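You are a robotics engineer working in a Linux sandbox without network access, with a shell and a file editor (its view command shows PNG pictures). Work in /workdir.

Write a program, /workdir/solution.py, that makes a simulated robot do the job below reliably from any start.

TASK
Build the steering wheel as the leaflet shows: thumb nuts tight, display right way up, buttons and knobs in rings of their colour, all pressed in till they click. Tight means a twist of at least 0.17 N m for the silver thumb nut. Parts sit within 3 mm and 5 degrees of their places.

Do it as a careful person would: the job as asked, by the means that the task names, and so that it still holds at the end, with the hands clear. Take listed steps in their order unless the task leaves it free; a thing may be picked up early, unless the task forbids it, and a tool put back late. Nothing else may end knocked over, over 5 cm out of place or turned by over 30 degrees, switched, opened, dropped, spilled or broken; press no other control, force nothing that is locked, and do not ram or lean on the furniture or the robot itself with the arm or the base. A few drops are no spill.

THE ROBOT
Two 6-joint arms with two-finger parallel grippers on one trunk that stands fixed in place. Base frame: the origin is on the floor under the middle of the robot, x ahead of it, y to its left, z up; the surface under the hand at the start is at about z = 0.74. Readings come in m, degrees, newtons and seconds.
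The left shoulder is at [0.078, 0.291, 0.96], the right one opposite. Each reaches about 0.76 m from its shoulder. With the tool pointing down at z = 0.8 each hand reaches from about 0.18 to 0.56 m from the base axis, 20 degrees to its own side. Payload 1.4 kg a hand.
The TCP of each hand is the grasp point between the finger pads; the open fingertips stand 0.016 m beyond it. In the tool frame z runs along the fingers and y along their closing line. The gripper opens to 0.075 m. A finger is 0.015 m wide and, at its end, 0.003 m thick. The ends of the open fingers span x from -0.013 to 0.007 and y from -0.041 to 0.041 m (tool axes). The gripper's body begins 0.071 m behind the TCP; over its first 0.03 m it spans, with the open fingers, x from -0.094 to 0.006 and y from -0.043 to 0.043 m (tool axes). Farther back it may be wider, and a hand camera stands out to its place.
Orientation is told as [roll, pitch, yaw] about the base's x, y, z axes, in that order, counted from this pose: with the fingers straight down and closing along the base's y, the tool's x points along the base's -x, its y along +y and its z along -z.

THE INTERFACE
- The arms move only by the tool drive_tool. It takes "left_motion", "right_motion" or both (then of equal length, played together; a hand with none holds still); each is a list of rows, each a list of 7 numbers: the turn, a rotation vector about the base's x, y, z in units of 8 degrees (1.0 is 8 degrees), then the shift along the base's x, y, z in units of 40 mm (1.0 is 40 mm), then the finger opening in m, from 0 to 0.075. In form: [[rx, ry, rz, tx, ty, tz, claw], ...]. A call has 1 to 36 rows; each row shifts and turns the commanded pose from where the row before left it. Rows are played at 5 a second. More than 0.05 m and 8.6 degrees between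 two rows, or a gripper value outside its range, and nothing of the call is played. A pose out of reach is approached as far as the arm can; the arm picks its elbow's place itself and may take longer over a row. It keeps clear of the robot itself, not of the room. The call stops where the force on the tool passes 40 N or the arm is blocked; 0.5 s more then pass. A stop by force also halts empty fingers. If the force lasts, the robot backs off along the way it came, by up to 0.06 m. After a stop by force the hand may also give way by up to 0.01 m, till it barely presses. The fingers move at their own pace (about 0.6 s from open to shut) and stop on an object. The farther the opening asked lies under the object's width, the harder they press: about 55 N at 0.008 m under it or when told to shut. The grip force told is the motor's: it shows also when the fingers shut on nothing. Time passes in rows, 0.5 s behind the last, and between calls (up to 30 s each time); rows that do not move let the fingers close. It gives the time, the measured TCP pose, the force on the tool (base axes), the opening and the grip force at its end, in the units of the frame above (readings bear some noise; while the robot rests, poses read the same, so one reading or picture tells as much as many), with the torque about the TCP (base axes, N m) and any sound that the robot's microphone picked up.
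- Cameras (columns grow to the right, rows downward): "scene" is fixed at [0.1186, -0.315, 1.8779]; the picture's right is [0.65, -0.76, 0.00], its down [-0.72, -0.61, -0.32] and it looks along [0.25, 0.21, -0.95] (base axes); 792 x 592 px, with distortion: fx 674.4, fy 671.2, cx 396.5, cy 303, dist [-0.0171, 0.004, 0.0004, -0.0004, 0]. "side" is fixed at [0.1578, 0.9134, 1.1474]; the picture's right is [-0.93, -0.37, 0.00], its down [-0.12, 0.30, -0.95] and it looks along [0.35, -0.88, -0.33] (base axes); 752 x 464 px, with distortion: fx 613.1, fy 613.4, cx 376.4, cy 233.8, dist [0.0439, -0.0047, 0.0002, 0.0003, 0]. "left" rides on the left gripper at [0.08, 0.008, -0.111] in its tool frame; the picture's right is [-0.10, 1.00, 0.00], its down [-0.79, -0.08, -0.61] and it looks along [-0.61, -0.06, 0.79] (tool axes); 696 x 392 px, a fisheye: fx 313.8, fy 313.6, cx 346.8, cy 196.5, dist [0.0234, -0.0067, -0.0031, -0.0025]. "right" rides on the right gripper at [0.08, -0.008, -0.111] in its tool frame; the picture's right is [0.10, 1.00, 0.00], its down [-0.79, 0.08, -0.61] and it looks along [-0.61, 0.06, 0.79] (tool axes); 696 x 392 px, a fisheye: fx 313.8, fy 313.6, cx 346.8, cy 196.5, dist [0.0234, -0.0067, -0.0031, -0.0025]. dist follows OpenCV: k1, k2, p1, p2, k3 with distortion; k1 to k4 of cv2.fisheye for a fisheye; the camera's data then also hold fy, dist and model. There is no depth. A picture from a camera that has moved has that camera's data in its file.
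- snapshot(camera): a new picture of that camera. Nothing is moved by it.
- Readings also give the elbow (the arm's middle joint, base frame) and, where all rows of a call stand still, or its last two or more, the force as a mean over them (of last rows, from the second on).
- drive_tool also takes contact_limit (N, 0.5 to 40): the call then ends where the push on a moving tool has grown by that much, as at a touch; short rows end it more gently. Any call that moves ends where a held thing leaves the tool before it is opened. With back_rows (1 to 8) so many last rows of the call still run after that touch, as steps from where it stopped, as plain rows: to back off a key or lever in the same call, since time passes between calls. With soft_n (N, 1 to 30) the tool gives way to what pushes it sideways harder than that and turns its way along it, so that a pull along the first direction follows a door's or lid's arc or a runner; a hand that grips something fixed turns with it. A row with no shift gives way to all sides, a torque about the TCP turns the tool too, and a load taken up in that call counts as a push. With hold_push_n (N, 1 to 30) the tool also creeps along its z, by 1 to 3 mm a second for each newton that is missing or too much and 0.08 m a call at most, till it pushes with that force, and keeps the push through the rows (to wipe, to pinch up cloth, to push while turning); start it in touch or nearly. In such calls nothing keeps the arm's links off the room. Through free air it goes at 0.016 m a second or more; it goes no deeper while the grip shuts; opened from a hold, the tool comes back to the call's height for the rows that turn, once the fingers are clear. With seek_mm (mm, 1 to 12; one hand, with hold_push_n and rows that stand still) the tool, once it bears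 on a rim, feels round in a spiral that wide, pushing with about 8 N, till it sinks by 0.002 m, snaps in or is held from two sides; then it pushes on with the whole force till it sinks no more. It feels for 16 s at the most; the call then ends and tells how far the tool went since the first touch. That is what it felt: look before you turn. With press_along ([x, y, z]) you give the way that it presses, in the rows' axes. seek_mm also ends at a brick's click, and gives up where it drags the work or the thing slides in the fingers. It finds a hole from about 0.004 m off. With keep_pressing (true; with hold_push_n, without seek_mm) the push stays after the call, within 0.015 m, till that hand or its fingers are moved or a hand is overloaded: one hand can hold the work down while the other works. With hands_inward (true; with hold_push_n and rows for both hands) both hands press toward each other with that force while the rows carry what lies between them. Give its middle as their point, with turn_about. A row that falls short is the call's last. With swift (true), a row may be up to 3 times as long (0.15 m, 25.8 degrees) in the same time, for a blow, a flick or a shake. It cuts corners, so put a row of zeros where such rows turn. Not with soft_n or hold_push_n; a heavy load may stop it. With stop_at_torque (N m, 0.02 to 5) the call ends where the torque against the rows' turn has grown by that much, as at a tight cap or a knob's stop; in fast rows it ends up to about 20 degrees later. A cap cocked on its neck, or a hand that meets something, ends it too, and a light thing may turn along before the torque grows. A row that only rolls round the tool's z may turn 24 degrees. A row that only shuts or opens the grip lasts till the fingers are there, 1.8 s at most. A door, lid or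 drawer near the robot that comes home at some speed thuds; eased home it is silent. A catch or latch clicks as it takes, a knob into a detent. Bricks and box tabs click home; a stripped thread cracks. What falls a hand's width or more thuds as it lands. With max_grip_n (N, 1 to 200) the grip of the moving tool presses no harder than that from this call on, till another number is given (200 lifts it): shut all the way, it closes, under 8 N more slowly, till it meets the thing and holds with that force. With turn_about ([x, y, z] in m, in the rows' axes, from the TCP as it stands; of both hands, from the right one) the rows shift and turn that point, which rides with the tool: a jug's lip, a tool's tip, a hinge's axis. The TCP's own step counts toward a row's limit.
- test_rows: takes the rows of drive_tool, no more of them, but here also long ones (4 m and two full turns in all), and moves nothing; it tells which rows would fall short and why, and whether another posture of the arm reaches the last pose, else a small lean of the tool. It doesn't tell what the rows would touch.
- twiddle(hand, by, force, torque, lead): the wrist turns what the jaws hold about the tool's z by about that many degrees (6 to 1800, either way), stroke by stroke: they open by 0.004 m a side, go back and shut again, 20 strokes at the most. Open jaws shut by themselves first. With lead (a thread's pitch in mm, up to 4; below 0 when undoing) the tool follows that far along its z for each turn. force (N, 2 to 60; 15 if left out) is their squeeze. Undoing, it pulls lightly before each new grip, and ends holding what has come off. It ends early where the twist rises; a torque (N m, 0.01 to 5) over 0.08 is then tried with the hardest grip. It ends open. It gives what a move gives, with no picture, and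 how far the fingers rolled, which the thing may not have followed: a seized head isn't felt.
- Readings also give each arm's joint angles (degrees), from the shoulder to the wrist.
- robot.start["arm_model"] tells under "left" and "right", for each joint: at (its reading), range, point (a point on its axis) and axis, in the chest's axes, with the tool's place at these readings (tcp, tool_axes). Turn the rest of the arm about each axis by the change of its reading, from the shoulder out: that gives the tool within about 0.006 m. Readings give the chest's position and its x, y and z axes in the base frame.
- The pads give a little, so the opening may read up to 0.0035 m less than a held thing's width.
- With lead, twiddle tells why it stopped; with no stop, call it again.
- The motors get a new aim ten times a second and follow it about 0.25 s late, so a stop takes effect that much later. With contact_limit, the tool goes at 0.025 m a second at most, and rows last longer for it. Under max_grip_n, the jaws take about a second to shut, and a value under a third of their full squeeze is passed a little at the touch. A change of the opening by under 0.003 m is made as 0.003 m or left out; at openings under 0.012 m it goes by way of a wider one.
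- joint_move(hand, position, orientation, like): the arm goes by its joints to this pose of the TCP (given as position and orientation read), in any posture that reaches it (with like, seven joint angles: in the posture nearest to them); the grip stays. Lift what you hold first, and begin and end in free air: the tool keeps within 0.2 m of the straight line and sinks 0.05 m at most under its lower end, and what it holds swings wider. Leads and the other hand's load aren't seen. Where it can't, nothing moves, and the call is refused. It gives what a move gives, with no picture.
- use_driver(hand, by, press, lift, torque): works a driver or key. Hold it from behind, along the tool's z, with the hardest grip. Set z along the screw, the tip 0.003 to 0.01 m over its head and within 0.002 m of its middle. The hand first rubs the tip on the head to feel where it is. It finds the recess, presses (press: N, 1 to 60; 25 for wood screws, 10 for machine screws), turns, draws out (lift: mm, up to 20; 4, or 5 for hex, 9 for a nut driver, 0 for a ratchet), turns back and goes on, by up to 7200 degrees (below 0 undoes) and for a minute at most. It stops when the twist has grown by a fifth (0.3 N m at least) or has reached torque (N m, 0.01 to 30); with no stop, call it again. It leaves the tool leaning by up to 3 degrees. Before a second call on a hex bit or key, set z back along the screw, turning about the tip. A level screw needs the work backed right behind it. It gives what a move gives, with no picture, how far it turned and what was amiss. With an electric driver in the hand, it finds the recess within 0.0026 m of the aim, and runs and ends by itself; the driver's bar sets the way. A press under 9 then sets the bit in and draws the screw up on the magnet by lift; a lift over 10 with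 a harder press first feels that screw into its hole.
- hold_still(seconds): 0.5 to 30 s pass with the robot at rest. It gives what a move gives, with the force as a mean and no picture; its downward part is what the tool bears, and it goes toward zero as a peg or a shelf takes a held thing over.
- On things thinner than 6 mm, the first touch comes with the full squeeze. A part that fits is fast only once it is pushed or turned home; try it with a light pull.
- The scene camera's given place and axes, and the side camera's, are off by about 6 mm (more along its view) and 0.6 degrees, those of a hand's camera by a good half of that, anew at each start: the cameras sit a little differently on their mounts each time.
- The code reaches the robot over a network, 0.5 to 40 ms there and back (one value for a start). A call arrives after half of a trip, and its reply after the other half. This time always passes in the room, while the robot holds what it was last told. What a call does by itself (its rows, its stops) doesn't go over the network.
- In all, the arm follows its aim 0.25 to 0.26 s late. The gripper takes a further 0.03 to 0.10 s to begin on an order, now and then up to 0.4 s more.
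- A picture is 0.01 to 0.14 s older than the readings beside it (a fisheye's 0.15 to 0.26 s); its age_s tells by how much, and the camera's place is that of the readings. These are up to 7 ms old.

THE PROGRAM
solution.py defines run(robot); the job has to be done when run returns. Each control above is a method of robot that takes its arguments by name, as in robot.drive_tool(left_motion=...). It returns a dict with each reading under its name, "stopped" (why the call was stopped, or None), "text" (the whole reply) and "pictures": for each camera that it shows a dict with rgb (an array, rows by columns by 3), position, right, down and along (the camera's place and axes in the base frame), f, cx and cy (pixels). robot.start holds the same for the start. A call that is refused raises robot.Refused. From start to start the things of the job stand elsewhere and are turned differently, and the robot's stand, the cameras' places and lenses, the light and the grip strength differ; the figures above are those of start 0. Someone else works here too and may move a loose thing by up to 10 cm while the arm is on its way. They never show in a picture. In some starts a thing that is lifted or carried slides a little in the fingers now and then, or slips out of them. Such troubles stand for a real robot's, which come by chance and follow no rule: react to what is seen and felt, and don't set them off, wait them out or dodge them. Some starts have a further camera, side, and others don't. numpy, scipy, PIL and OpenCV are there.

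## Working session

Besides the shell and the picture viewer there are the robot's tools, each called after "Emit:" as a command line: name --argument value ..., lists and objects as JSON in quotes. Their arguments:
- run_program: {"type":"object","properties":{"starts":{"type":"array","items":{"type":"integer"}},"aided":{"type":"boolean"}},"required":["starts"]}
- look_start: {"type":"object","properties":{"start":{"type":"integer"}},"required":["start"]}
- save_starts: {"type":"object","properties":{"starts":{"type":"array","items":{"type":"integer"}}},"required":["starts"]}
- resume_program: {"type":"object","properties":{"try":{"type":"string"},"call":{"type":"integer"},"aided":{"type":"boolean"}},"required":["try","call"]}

Start 0 reads:
time: 0.0
left_position: [0.2965, 0.156, 0.9911]
left_orientation: [-0.1, -0.4, -0.7]
left_contact_force: [0.0, 0.4, -0.4]
left_torque: [0.02, 0.0, -0.01]
left_grip_width: 0.075
left_gripper_force: 0.0
left_joint angles: [27.3, 9.1, 0.0, 92.1, 78.3, 90.1, 26.6]
left_elbow: [0.115, 0.272, 1.2208]
right_position: [0.3099, -0.129, 0.9913]
right_orientation: [0.0, -0.5, 0.4]
right_contact_force: [0.2, -0.3, -0.6]
right_torque: [-0.05, 0.02, 0.03]
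right_grip_width: 0.075
right_gripper_force: 0.1
right_joint angles: [30.4, 14.6, 0.0, 85.4, 79.6, 90.2, 30.0]
right_elbow: [0.1351, -0.256, 1.2151]
chest position: [-0.0001, 0.0001, 0.9601]
chest axes: [[1.0, -0.0004, 0.0], [0.0004, 1.0, 0.0], [0.0, 0.0, 1.0]]
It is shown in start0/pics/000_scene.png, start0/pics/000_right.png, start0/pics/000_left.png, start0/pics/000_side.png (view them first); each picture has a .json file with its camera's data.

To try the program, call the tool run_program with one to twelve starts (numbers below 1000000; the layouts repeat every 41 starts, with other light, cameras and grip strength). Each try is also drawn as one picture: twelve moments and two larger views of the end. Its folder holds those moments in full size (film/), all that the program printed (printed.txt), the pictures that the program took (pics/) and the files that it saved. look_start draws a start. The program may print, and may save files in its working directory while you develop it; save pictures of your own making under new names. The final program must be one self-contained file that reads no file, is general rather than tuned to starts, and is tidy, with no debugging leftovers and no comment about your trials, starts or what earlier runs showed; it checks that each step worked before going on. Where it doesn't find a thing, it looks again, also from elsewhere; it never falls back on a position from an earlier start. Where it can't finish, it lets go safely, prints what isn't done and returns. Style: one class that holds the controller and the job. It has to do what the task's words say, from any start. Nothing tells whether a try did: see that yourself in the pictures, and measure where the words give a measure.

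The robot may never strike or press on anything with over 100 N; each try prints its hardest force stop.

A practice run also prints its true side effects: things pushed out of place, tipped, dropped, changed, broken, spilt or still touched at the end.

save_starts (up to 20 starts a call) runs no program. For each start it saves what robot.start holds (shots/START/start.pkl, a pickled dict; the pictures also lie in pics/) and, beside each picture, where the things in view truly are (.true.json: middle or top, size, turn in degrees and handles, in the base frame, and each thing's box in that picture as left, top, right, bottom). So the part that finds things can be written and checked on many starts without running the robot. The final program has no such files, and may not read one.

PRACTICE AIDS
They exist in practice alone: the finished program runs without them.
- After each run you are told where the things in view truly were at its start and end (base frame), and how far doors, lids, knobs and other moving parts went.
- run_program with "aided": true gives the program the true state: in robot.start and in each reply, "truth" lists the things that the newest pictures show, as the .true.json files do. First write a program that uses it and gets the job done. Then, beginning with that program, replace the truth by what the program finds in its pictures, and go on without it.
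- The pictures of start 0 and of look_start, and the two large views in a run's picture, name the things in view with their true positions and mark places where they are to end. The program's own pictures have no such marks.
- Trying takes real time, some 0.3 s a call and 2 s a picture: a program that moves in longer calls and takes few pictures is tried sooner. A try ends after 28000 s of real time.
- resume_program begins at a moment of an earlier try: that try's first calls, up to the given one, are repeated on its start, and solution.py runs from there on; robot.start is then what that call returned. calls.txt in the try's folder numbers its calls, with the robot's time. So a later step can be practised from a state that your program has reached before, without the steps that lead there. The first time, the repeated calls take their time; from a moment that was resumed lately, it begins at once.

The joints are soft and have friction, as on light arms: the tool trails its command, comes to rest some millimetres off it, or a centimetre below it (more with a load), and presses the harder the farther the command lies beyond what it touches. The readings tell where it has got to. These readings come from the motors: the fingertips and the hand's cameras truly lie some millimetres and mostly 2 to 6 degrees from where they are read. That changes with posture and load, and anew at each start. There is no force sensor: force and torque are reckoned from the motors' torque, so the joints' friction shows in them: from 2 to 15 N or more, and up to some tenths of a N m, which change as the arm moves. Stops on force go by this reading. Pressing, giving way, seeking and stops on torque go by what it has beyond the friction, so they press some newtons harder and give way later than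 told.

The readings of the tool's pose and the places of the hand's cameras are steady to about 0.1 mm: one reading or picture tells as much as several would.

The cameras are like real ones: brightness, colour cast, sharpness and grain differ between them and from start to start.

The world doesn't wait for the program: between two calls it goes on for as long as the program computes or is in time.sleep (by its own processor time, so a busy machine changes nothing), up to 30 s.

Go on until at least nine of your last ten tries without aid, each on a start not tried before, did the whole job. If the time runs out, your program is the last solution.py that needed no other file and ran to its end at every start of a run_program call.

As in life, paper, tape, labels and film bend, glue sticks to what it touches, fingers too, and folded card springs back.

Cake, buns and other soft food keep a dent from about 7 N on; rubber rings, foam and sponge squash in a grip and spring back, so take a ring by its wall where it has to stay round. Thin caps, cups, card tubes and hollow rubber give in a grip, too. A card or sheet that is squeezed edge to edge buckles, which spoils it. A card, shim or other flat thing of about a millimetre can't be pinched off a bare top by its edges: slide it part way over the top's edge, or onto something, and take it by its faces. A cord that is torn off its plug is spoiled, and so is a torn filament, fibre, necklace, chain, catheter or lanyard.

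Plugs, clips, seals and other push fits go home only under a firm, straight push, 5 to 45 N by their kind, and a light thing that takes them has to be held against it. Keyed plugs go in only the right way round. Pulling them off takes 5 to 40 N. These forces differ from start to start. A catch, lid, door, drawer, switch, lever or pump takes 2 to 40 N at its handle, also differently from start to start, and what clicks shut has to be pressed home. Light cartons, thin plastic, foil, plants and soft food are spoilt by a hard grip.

```bash
cd /workdir; ls -laR . | head -50; for f in start0/pics/*.json; do echo $f; cat $f; echo; done; nproc; free -g; python3 -c "import cv2, numpy, scipy; print(cv2.__version__, numpy.__version__, scipy.__version__)"; pip list 2>/dev/null
```

```text
.:
total 16
drwxr-xr-x  4 agent agent 4096 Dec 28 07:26 .
drwxr-xr-x 22 root  root  4096 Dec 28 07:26 ..
drwxr-xr-x  2 agent agent 4096 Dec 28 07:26 pics
drwxr-xr-x  3 agent agent 4096 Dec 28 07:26 start0

./pics:
total 8
drwxr-xr-x 2 agent agent 4096 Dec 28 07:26 .
drwxr-xr-x 4 agent agent 4096 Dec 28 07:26 ..

./start0:
total 12
drwxr-xr-x 3 agent agent 4096 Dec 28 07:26 .
drwxr-xr-x 4 agent agent 4096 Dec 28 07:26 ..
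drwxr-xr-x 2 agent agent 4096 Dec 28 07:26 pics

./start0/pics:
total 2080
drwxr-xr-x 2 agent agent   4096 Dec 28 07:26 .
drwxr-xr-x 3 agent agent   4096 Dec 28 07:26 ..
-rw-r--r-- 1 agent agent    276 Jan  1  1970 000_left.json
-rw-r--r-- 1 agent agent 423723 Jan  1  1970 000_left.png
-rw-r--r-- 1 agent agent    276 Jan  1  1970 000_right.json
-rw-r--r-- 1 agent agent 432722 Jan  1  1970 000_right.png
-rw-r--r-- 1 agent agent    273 Jan  1  1970 000_scene.json
-rw-r--r-- 1 agent agent 735338 Jan  1  1970 000_scene.png
-rw-r--r-- 1 agent agent    276 Jan  1  1970 000_side.json
-rw-r--r-- 1 agent agent 504793 Jan  1  1970 000_side.png
start0/pics/000_left.json
{"position": [0.2161, 0.1654, 1.1022], "right": [0.1095, 0.994, -0.0004], "down": [0.7808, -0.0857, 0.6189], "along": [0.6151, -0.068, -0.7855], "f": 313.8, "cx": 346.8, "cy": 196.5, "fy": 313.6, "dist": [0.0234, -0.0067, -0.0031, -0.0025], "model": "fisheye", "age_s": 0.204}
start0/pics/000_right.json
{"position": [0.2285, -0.1371, 1.1016], "right": [-0.1039, 0.9946, 0.0006], "down": [0.7802, 0.0811, 0.6202], "along": [0.6167, 0.065, -0.7845], "f": 313.8, "cx": 346.8, "cy": 196.5, "fy": 313.6, "dist": [0.0234, -0.0067, -0.0031, -0.0025], "model": "fisheye", "age_s": 0.199}
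start0/pics/000_scene.json
{"position": [0.1186, -0.315, 1.8779], "right": [0.646, -0.7633, 0.0], "down": [-0.7227, -0.6116, -0.3219], "along": [0.2458, 0.208, -0.9468], "f": 674.4, "cx": 396.5, "cy": 303.0, "fy": 671.2, "dist": [-0.0171, 0.004, 0.0004, -0.0004, 0], "model": "radial", "age_s": 0.11}
start0/pics/000_side.json
{"position": [0.1578, 0.9134, 1.1474], "right": [-0.9309, -0.3653, 0.0], "down": [-0.1193, 0.304, -0.9452], "along": [0.3452, -0.8799, -0.3265], "f": 613.1, "cx": 376.4, "cy": 233.8, "fy": 613.4, "dist": [0.0439, -0.0047, 0.0002, 0.0003, 0], "model": "radial", "age_s": 0.123}
2
               total        used        free      shared  buff/cache   available
Mem:               3           0           3           0           0           3
Swap:              0           0           0
4.12.0 2.3.5 1.16.1
```

View /workdir/start0/pics/000_scene.png

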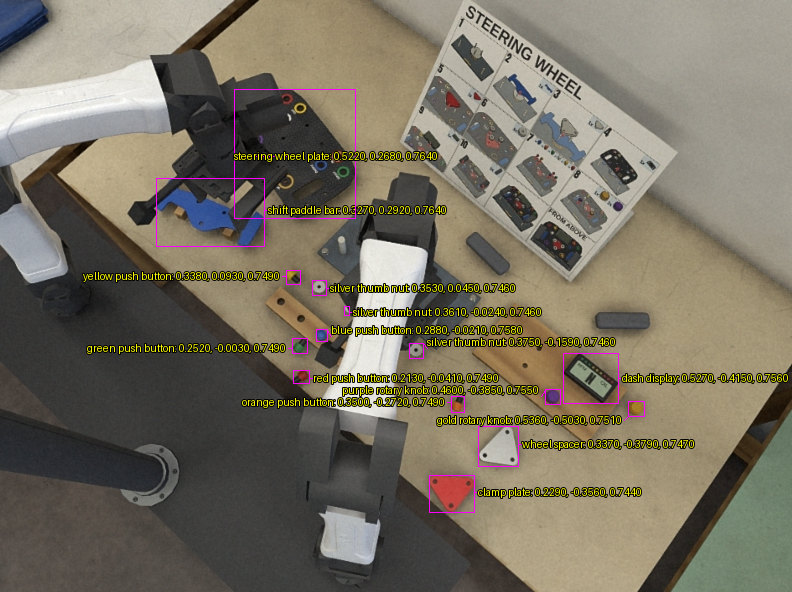

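View /workdir/start0/pics/000_right.png

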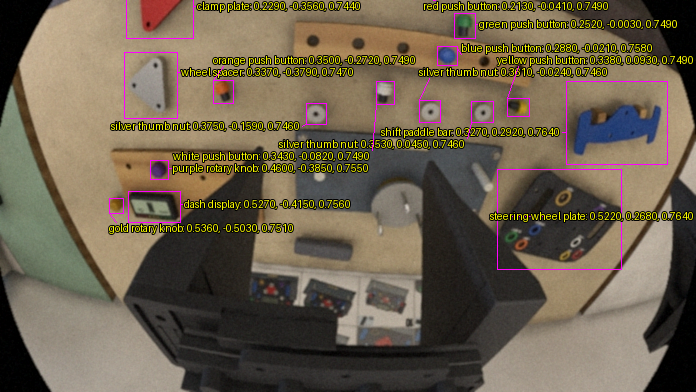

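View /workdir/start0/pics/000_left.png

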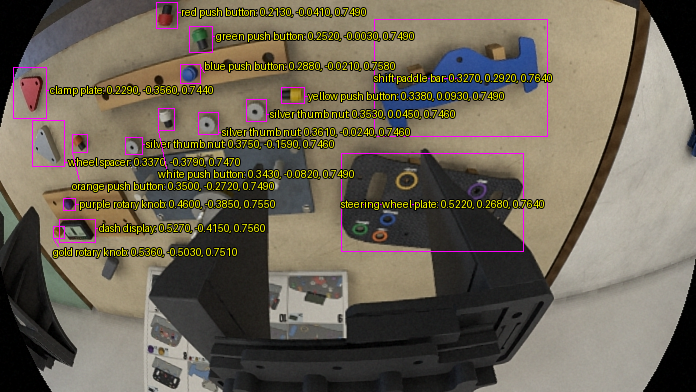

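View /workdir/start0/pics/000_side.png

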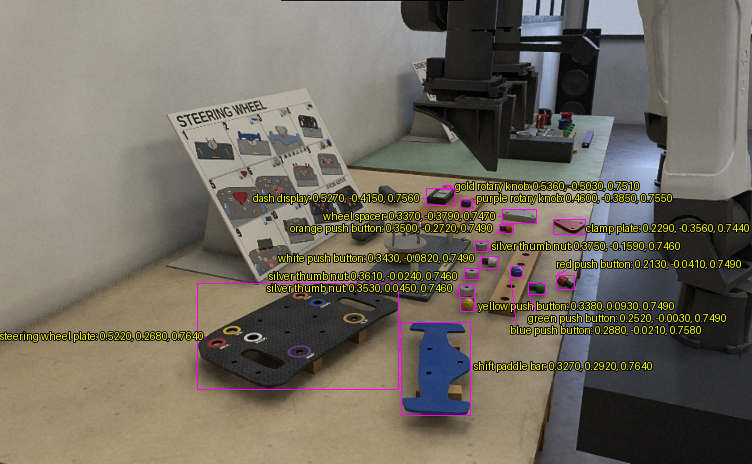

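Emit:
save_starts --starts '[0,1,2,3,4,5,6,7,8,9,10,11,12,13,14,15,16,17,18,19]'

```text
shots/0: start.pkl, pics/000_scene.true.json, pics/000_right.true.json, pics/000_left.true.json, pics/000_side.true.json
shots/1: start.pkl, pics/000_scene.true.json, pics/000_right.true.json, pics/000_left.true.json, pics/000_side.true.json
shots/2: start.pkl, pics/000_scene.true.json, pics/000_right.true.json, pics/000_left.true.json, pics/000_side.true.json
shots/3: start.pkl, pics/000_scene.true.json, pics/000_right.true.json, pics/000_left.true.json, pics/000_side.true.json
shots/4: start.pkl, pics/000_scene.true.json, pics/000_right.true.json, pics/000_left.true.json, pics/000_side.true.json
shots/5: start.pkl, pics/000_scene.true.json, pics/000_right.true.json, pics/000_left.true.json, pics/000_side.true.json
shots/6: start.pkl, pics/000_scene.true.json, pics/000_right.true.json, pics/000_left.true.json, pics/000_side.true.json
shots/7: start.pkl, pics/000_scene.true.json, pics/000_right.true.json, pics/000_left.true.json, pics/000_side.true.json
shots/8: start.pkl, pics/000_scene.true.json, pics/000_right.true.json, pics/000_left.true.json, pics/000_side.true.json
shots/9: start.pkl, pics/000_scene.true.json, pics/000_right.true.json, pics/000_left.true.json, pics/000_side.true.json
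shots/10: start.pkl, pics/000_scene.true.json, pics/000_right.true.json, pics/000_left.true.json, pics/000_side.true.json
shots/11: start.pkl, pics/000_scene.true.json, pics/000_right.true.json, pics/000_left.true.json, pics/000_side.true.json
shots/12: start.pkl, pics/000_scene.true.json, pics/000_right.true.json, pics/000_left.true.json, pics/000_side.true.json
shots/13: start.pkl, pics/000_scene.true.json, pics/000_right.true.json, pics/000_left.true.json, pics/000_side.true.json
shots/14: start.pkl, pics/000_scene.true.json, pics/000_right.true.json, pics/000_left.true.json, pics/000_side.true.json
shots/15: start.pkl, pics/000_scene.true.json, pics/000_right.true.json, pics/000_left.true.json, pics/000_side.true.json
shots/16: start.pkl, pics/000_scene.true.json, pics/000_right.true.json, pics/000_left.true.json, pics/000_side.true.json
shots/17: start.pkl, pics/000_scene.true.json, pics/000_right.true.json, pics/000_left.true.json, pics/000_side.true.json
shots/18: start.pkl, pics/000_scene.true.json, pics/000_right.true.json, pics/000_left.true.json, pics/000_side.true.json
shots/19: start.pkl, pics/000_scene.true.json, pics/000_right.true.json, pics/000_left.true.json, pics/000_side.true.json
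```

Emit:
look_start --start 1

```text
time: 0.0
left_position: [0.3063, 0.3012, 0.9915]
left_orientation: [0.3, 0.2, -0.4]
left_contact_force: [-0.2, 0.0, -0.4]
left_torque: [0.01, 0.0, 0.01]
left_grip_width: 0.0749
left_gripper_force: 0.2
left_joint angles: [0.0, 4.2, 0.0, 97.7, 78.4, 90.3, -0.5]
left_elbow: [0.099, 0.3, 1.2228]
right_position: [0.1592, -0.5419, 0.9907]
right_orientation: [-0.2, 0.0, -0.6]
right_contact_force: [-1.4, -1.0, 0.8]
right_torque: [0.01, 0.01, -0.01]
right_grip_width: 0.0749
right_gripper_force: 0.1
right_joint angles: [-59.4, 1.9, 0.0, 100.2, 77.8, 90.1, -58.8]
right_elbow: [0.075, -0.3248, 1.224]
chest position: [-0.0001, 0.0001, 0.9602]
chest axes: [[1.0, 0.0, 0.0], [0.0, 1.0, 0.0], [0.0, 0.0, 1.0]]
pictures: runs/002_start1/pics/000_scene.png, runs/002_start1/pics/000_right.png, runs/002_start1/pics/000_left.png, runs/002_start1/pics/000_side.png
```

```bash
cd /workdir; ls -R shots/0; cat shots/0/pics/000_scene.true.json; python3 -c "
import pickle
d=pickle.load(open('shots/0/start.pkl','rb'))
for k,v in d.items():
    if k=='pictures':
        for c,p in v.items(): print(c,{a:(b if a!='rgb' else b.shape) for a,b in p.items()})
    else: print(k,repr(v))
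"
```

```text
shots/0:
pics
start.pkl

shots/0/pics:
000_left.json
000_left.png
000_left.true.json
000_right.json
000_right.png
000_right.true.json
000_scene.json
000_scene.png
000_scene.true.json
000_side.json
000_side.png
000_side.true.json
{"time_s": 0.0, "things": [{"name": "shift paddle bar", "centre": [0.327, 0.292, 0.764], "size": [0.196, 0.076, 0.004], "yaw": -74.0, "tilt": 0, "foot_top_z": [0.762, 0.766], "box": [156, 178, 264, 246]}, {"name": "wheel spacer", "centre": [0.337, -0.379, 0.747], "size": [0.073, 0.055, 0.014], "yaw": -5.0, "tilt": 0, "foot_top_z": [0.74, 0.754], "box": [478, 426, 518, 466]}, {"name": "steering wheel plate", "centre": [0.522, 0.268, 0.764], "size": [0.262, 0.158, 0.004], "yaw": -104.0, "tilt": 0, "foot_top_z": [0.762, 0.766], "box": [234, 89, 355, 218]}, {"name": "clamp plate", "centre": [0.229, -0.356, 0.744], "size": [0.073, 0.055, 0.008], "yaw": -53.0, "tilt": 0, "foot_top_z": [0.74, 0.748], "box": [429, 475, 474, 512]}, {"name": "silver thumb nut", "centre": [0.353, 0.045, 0.746], "size": [0.023, 0.023, 0.013], "yaw": 146.0, "tilt": 0, "foot_top_z": [0.74, 0.753], "box": [312, 280, 326, 295]}, {"name": "silver thumb nut", "centre": [0.361, -0.024, 0.746], "size": [0.023, 0.023, 0.013], "yaw": -61.0, "tilt": 0, "foot_top_z": [0.74, 0.753], "box": [344, 306, 349, 315]}, {"name": "silver thumb nut", "centre": [0.375, -0.159, 0.746], "size": [0.023, 0.023, 0.013], "yaw": -78.0, "tilt": 0, "foot_top_z": [0.74, 0.753], "box": [409, 343, 423, 358]}, {"name": "red push button", "centre": [0.213, -0.041, 0.749], "size": [0.018, 0.018, 0.025], "yaw": 163.0, "tilt": 73, "foot_top_z": [0.736, 0.761], "box": [293, 370, 309, 383]}, {"name": "yellow push button", "centre": [0.338, 0.093, 0.749], "size": [0.018, 0.018, 0.025], "yaw": -95.0, "tilt":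 90, "foot_top_z": [0.74, 0.758], "box": [286, 270, 300, 284]}, {"name": "white push button", "centre": [0.343, -0.082, 0.749], "size": [0.018, 0.018, 0.025], "yaw": -3.0, "tilt": 90, "foot_top_z": [0.74, 0.758]}, {"name": "green push button", "centre": [0.252, -0.003, 0.749], "size": [0.018, 0.018, 0.025], "yaw": 5.0, "tilt": 90, "foot_top_z": [0.74, 0.758], "box": [292, 338, 307, 353]}, {"name": "orange push button", "centre": [0.35, -0.272, 0.749], "size": [0.018, 0.018, 0.025], "yaw": 16.0, "tilt": 90, "foot_top_z": [0.74, 0.758], "box": [451, 396, 464, 412]}, {"name": "blue push button", "centre": [0.288, -0.021, 0.758], "size": [0.018, 0.018, 0.025], "yaw": -90.0, "tilt": 0, "foot_top_z": [0.746, 0.771], "box": [316, 329, 327, 341]}, {"name": "purple rotary knob", "centre": [0.46, -0.385, 0.755], "size": [0.023, 0.023, 0.022], "yaw": -90.0, "tilt": 0, "foot_top_z": [0.744, 0.766], "box": [545, 389, 560, 404]}, {"name": "gold rotary knob", "centre": [0.536, -0.503, 0.751], "size": [0.023, 0.023, 0.022], "yaw": -2.0, "tilt": 0, "foot_top_z": [0.74, 0.762], "box": [628, 401, 644, 416]}, {"name": "dash display", "centre": [0.527, -0.415, 0.756], "size": [0.082, 0.044, 0.024], "yaw": -90.0, "tilt": 0, "foot_top_z": [0.744, 0.768], "box": [563, 353, 618, 403]}]}stopped None
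text 'time: 0.0\nleft_position: [0.2965, 0.156, 0.9911]\nleft_orientation: [-0.1, -0.4, -0.7]\nleft_contact_force: [0.0, 0.4, -0.4]\nleft_torque: [0.02, 0.0, -0.01]\nleft_grip_width: 0.075\nleft_gripper_force: 0.0\nleft_joint angles: [27.3, 9.1, 0.0, 92.1, 78.3, 90.1, 26.6]\nleft_elbow: [0.115, 0.272, 1.2208]\nright_position: [0.3099, -0.129, 0.9913]\nright_orientation: [0.0, -0.5, 0.4]\nright_contact_force: [0.2, -0.3, -0.6]\nright_torque: [-0.05, 0.02, 0.03]\nright_grip_width: 0.075\nright_gripper_force: 0.1\nright_joint angles: [30.4, 14.6, 0.0, 85.4, 79.6, 90.2, 30.0]\nright_elbow: [0.1351, -0.256, 1.2151]\nchest position: [-0.0001, 0.0001, 0.9601]\nchest axes: [[1.0, -0.0004, 0.0], [0.0004, 1.0, 0.0], [0.0, 0.0, 1.0]]'
time 0.0
left_position [0.2965, 0.156, 0.9911]
left_orientation [-0.1, -0.4, -0.7]
left_contact_force [0.0, 0.4, -0.4]
left_torque [0.02, 0.0, -0.01]
left_grip_width 0.075
left_gripper_force 0.0
left_joint angles [27.3, 9.1, 0.0, 92.1, 78.3, 90.1, 26.6]
left_elbow [0.115, 0.272, 1.2208]
right_position [0.3099, -0.129, 0.9913]
right_orientation [0.0, -0.5, 0.4]
right_contact_force [0.2, -0.3, -0.6]
right_torque [-0.05, 0.02, 0.03]
right_grip_width 0.075
right_gripper_force 0.1
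right_joint angles [30.4, 14.6, 0.0, 85.4, 79.6, 90.2, 30.0]
right_elbow [0.1351, -0.256, 1.2151]
chest position [-0.0001, 0.0001, 0.9601]
chest axes [[1.0, -0.0004, 0.0], [0.0004, 1.0, 0.0], [0.0, 0.0, 1.0]]
scene {'position': array([ 0.1186, -0.315 ,  1.8779]), 'right': array([ 0.646 , -0.7633,  0.    ]), 'down': array([-0.7227, -0.6116, -0.3219]), 'along': array([ 0.2458,  0.208 , -0.9468]), 'f': 674.4, 'cx': 396.5, 'cy': 303.0, 'fy': 671.2, 'dist': array([-0.0171,  0.004 ,  0.0004, -0.0004,  0.    ]), 'model': 'radial', 'age_s': 0.11, 'rgb': (592, 792, 3)}
right {'position': array([ 0.2285, -0.1371,  1.1016]), 'right': array([-1.039e-01,  9.946e-01,  6.000e-04]), 'down': array([0.7802, 0.0811, 0.6202]), 'along': array([ 0.6167,  0.065 , -0.7845]), 'f': 313.8, 'cx': 346.8, 'cy': 196.5, 'fy': 313.6, 'dist': array([ 0.0234, -0.0067, -0.0031, -0.0025]), 'model': 'fisheye', 'age_s': 0.199, 'rgb': (392, 696, 3)}
left {'position': array([0.2161, 0.1654, 1.1022]), 'right': array([ 1.095e-01,  9.940e-01, -4.000e-04]), 'down': array([ 0.7808, -0.0857,  0.6189]), 'along': array([ 0.6151, -0.068 , -0.7855]), 'f': 313.8, 'cx': 346.8, 'cy': 196.5, 'fy': 313.6, 'dist': array([ 0.0234, -0.0067, -0.0031, -0.0025]), 'model': 'fisheye', 'age_s': 0.204, 'rgb': (392, 696, 3)}
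side {'position': array([0.1578, 0.9134, 1.1474]), 'right': array([-0.9309, -0.3653,  0.    ]), 'down': array([-0.1193,  0.304 , -0.9452]), 'along': array([ 0.3452, -0.8799, -0.3265]), 'f': 613.1, 'cx': 376.4, 'cy': 233.8, 'fy': 613.4, 'dist': array([ 0.0439, -0.0047,  0.0002,  0.0003,  0.    ]), 'model': 'radial', 'age_s': 0.123, 'rgb': (464, 752, 3)}
arm_model {'left': {'at': [27.29, 9.1, 0.0, 92.12, 78.34, 90.1, 26.65], 'range': [[-148.0, 173.0], [-88.0, 118.0], [0.0, 0.0], [2.0, 175.0], [-88.0, 88.0], [2.0, 178.0], [-118.0, 118.0]], 'point': [[0.06, 0.3, -0.0409], [0.0778, 0.2908, 0.0], [0.0778, 0.2908, 0.0], [0.1149, 0.2717, 0.2607], [0.3388, 0.1561, 0.2719], [0.3744, 0.1378, 0.1982], [0.3396, 0.1558, 0.1626]], 'axis': [[0.0, 0.0, -1.0], [0.4585, 0.8887, 0.0], [0.0, 0.0, 0.0], [0.4585, 0.8887, 0.0], [0.4585, 0.8887, 0.0], [0.8887, -0.4585, 0.0076], [-0.0076, 0.002, 1.0]], 'slides': [False, False, False, False, False, False, False], 'tcp': [0.2966, 0.156, 0.0312], 'tool_axes': [[-0.9999, 0.0113, -0.0076], [0.0113, 0.9999, -0.0019], [0.0076, -0.002, -1.0]]}, 'right': {'at': [30.38, 14.6, 0.0, 85.37, 79.56, 90.23, 29.98], 'range': [[-148.0, 173.0], [-88.0, 118.0], [0.0, 0.0], [2.0, 175.0], [-88.0, 88.0], [2.0, 178.0], [-118.0, 118.0]], 'point': [[0.06, -0.3, -0.0409], [0.0772, -0.2899, 0.0], [0.0772, -0.2899, 0.0], [0.1346, -0.2562, 0.2555], [0.3518, -0.1289, 0.2722], [0.3864, -0.1087, 0.1985], [0.3526, -0.1286, 0.1629]], 'axis': [[0.0, 0.0, 1.0], [-0.5058, 0.8627, 0.0], [0.0, 0.0, 0.0], [-0.5058, 0.8627, 0.0], [-0.5058, 0.8627, 0.0], [-0.8626, -0.5058, -0.0083], [0.0092, 0.0007, -1.0]], 'slides': [False, False, False, False, False, False, False], 'tcp': [0.3098, -0.1288, 0.0315], 'tool_axes': [[-0.9999, -0.0071, -0.0092], [-0.0071, 1.0, 0.0006], [0.0092, 0.0007, -1.0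]]}}
```

View /workdir/runs/002_start1/pics/000_scene.png

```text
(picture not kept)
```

```bash
cd /workdir; mkdir -p dev v; cat > dev/mont.py <<'E'
import pickle, numpy as np, cv2, sys
def load(s): return pickle.load(open(f'/workdir/shots/{s}/start.pkl','rb'))
if __name__=='__main__':
    for k in range(0,20,4):
        ims=[]
        for s in range(k,k+4):
            im=load(s)['pictures']['scene']['rgb'][:,:,::-1].copy()
            im=cv2.resize(im,(792,592))
            cv2.putText(im,str(s),(10,30),0,1,(0,255,255),2)
            ims.append(im)
        cv2.imwrite(f'/workdir/v/m{k}.png',np.vstack([np.hstack(ims[:2]),np.hstack(ims[2:])]))
    im=load(1)['pictures']['scene']['rgb'][:,:,::-1]
    cv2.imwrite('/workdir/v/leaf.png',cv2.resize(im[0:180,280:570],None,fx=5,fy=5,interpolation=cv2.INTER_CUBIC))
    for s in range(20):
        d=load(s); print(s,{c:(p['rgb'].shape,round(p['f'])) for c,p in d['pictures'].items()}, d['pictures']['scene']['position'], d['left_position'],d['right_position'],d['chest position'])
E
python3 dev/mont.py
```

```text
0 {'scene': ((592, 792, 3), 674), 'right': ((392, 696, 3), 314), 'left': ((392, 696, 3), 314), 'side': ((464, 752, 3), 613)} [ 0.1186 -0.315   1.8779] [0.2965, 0.156, 0.9911] [0.3099, -0.129, 0.9913] [-0.0001, 0.0001, 0.9601]
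1 {'scene': ((592, 792, 3), 721), 'right': ((392, 696, 3), 314), 'left': ((392, 696, 3), 314), 'side': ((464, 752, 3), 613)} [ 0.2382 -0.0505  1.9891] [0.3063, 0.3012, 0.9915] [0.1592, -0.5419, 0.9907] [-0.0001, 0.0001, 0.9602]
2 {'scene': ((592, 792, 3), 794), 'right': ((392, 696, 3), 314), 'left': ((392, 696, 3), 314), 'side': ((464, 752, 3), 554)} [0.0842 0.1328 2.1868] [0.2776, 0.1855, 1.0116] [0.2916, -0.4096, 1.0161] [-0.0001, 0.0001, 0.9599]
3 {'scene': ((592, 792, 3), 794), 'right': ((392, 696, 3), 314), 'left': ((392, 696, 3), 314), 'side': ((464, 752, 3), 613)} [ 0.0187 -1.2953  1.6139] [0.2641, 0.0684, 1.0122] [0.2901, -0.166, 0.9914] [-0.0, -0.0001, 0.9602]
4 {'scene': ((592, 792, 3), 650), 'right': ((392, 696, 3), 314), 'left': ((392, 696, 3), 314), 'side': ((464, 752, 3), 613)} [ 0.2791 -0.8365  1.5658] [0.3067, 0.1366, 0.9912] [0.3057, -0.1352, 0.9918] [-0.0001, -0.0, 0.9601]
5 {'scene': ((592, 792, 3), 710), 'right': ((392, 696, 3), 314), 'left': ((392, 696, 3), 314), 'side': ((464, 752, 3), 613)} [ 0.146  -0.1152  1.9539] [0.2894, 0.1669, 0.9912] [0.2667, -0.4532, 0.9908] [0.0, -0.0, 0.96]
6 {'scene': ((592, 792, 3), 735), 'right': ((392, 696, 3), 314), 'left': ((392, 696, 3), 314), 'side': ((464, 752, 3), 603)} [0.0263 0.049  1.9614] [0.3222, 0.2293, 0.9912] [0.2998, -0.3903, 0.989] [-0.0, -0.0001, 0.96]
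7 {'scene': ((592, 792, 3), 676), 'right': ((392, 696, 3), 314), 'left': ((392, 696, 3), 314), 'side': ((464, 752, 3), 613)} [ 0.2172 -0.1675  1.9011] [0.3138, 0.1179, 0.9917] [0.2607, -0.4615, 0.9901] [-0.0001, 0.0001, 0.96]
8 {'scene': ((592, 792, 3), 620), 'right': ((392, 696, 3), 314), 'left': ((392, 696, 3), 314), 'side': ((464, 752, 3), 602)} [ 0.1708 -0.0183  1.9206] [0.3128, 0.1198, 0.9916] [0.2893, -0.1673, 0.9913] [-0.0, 0.0, 0.96]
9 {'scene': ((592, 792, 3), 794), 'right': ((392, 696, 3), 314), 'left': ((392, 696, 3), 314), 'side': ((464, 752, 3), 613)} [ 0.7938 -0.1015  2.2281] [0.2641, 0.0754, 0.9914] [0.2847, -0.1748, 1.0323] [0.0, 0.0001, 0.9599]
10 {'scene': ((592, 792, 3), 666), 'right': ((392, 696, 3), 314), 'left': ((392, 696, 3), 314), 'side': ((464, 752, 3), 613)} [0.1828 0.0598 1.9465] [0.326, 0.2229, 0.9915] [0.2914, -0.4092, 0.9883] [0.0001, -0.0002, 0.96]
11 {'scene': ((592, 792, 3), 753), 'right': ((392, 696, 3), 314), 'left': ((392, 696, 3), 314), 'side': ((464, 752, 3), 613)} [ 0.0876 -0.1982  1.9171] [0.3008, 0.145, 1.0215] [0.2639, -0.4559, 0.9899] [-0.0001, 0.0002, 0.9599]
12 {'scene': ((592, 792, 3), 628), 'right': ((392, 696, 3), 314), 'left': ((392, 696, 3), 314), 'side': ((464, 752, 3), 613)} [0.1079 0.0021 1.9126] [0.3075, 0.1298, 0.9918] [0.3158, -0.1135, 0.9914] [-0.0001, 0.0, 0.9601]
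13 {'scene': ((592, 792, 3), 704), 'right': ((392, 696, 3), 314), 'left': ((392, 696, 3), 314), 'side': ((464, 752, 3), 594)} [ 0.201  -0.4641  1.8949] [0.2651, 0.065, 0.9918] [0.2292, -0.4927, 1.0209] [-0.0001, -0.0002, 0.9599]
14 {'scene': ((592, 792, 3), 776), 'right': ((392, 696, 3), 314), 'left': ((392, 696, 3), 314), 'side': ((464, 752, 3), 561)} [-0.096  -0.9536  1.4769] [0.2667, 0.0775, 1.0185] [0.3358, -0.2078, 0.9915] [0.0001, -0.0, 0.9599]
15 {'scene': ((592, 792, 3), 757), 'right': ((392, 696, 3), 314), 'left': ((392, 696, 3), 314), 'side': ((464, 752, 3), 613)} [-0.0281  0.0244  1.8936] [0.3255, 0.2263, 0.9912] [0.2739, -0.4364, 0.9911] [-0.0, -0.0, 0.9601]
16 {'scene': ((592, 792, 3), 709), 'right': ((392, 696, 3), 314), 'left': ((392, 696, 3), 314), 'side': ((464, 752, 3), 613)} [0.0854 0.0042 1.8812] [0.325, 0.2257, 0.9912] [0.2964, -0.3974, 0.9892] [0.0, 0.0, 0.9598]
17 {'scene': ((592, 792, 3), 694), 'right': ((392, 696, 3), 314), 'left': ((392, 696, 3), 314), 'side': ((464, 752, 3), 613)} [0.1702 0.0479 1.9794] [0.3334, 0.3512, 0.9914] [0.3063, -0.374, 0.9885] [0.0, 0.0001, 0.96]
18 {'scene': ((592, 792, 3), 794), 'right': ((392, 696, 3), 314), 'left': ((392, 696, 3), 314), 'side': ((464, 752, 3), 539)} [ 0.1259 -0.5104  2.1598] [0.2685, 0.0605, 1.014] [0.2793, -0.1834, 1.0118] [0.0001, 0.0001, 0.9601]
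19 {'scene': ((592, 792, 3), 654), 'right': ((392, 696, 3), 314), 'left': ((392, 696, 3), 314), 'side': ((464, 752, 3), 613)} [ 0.432  -0.1367  1.992 ] [0.259, 0.0861, 1.0196] [0.3164, -0.111, 0.9915] [-0.0001, -0.0, 0.9599]
```

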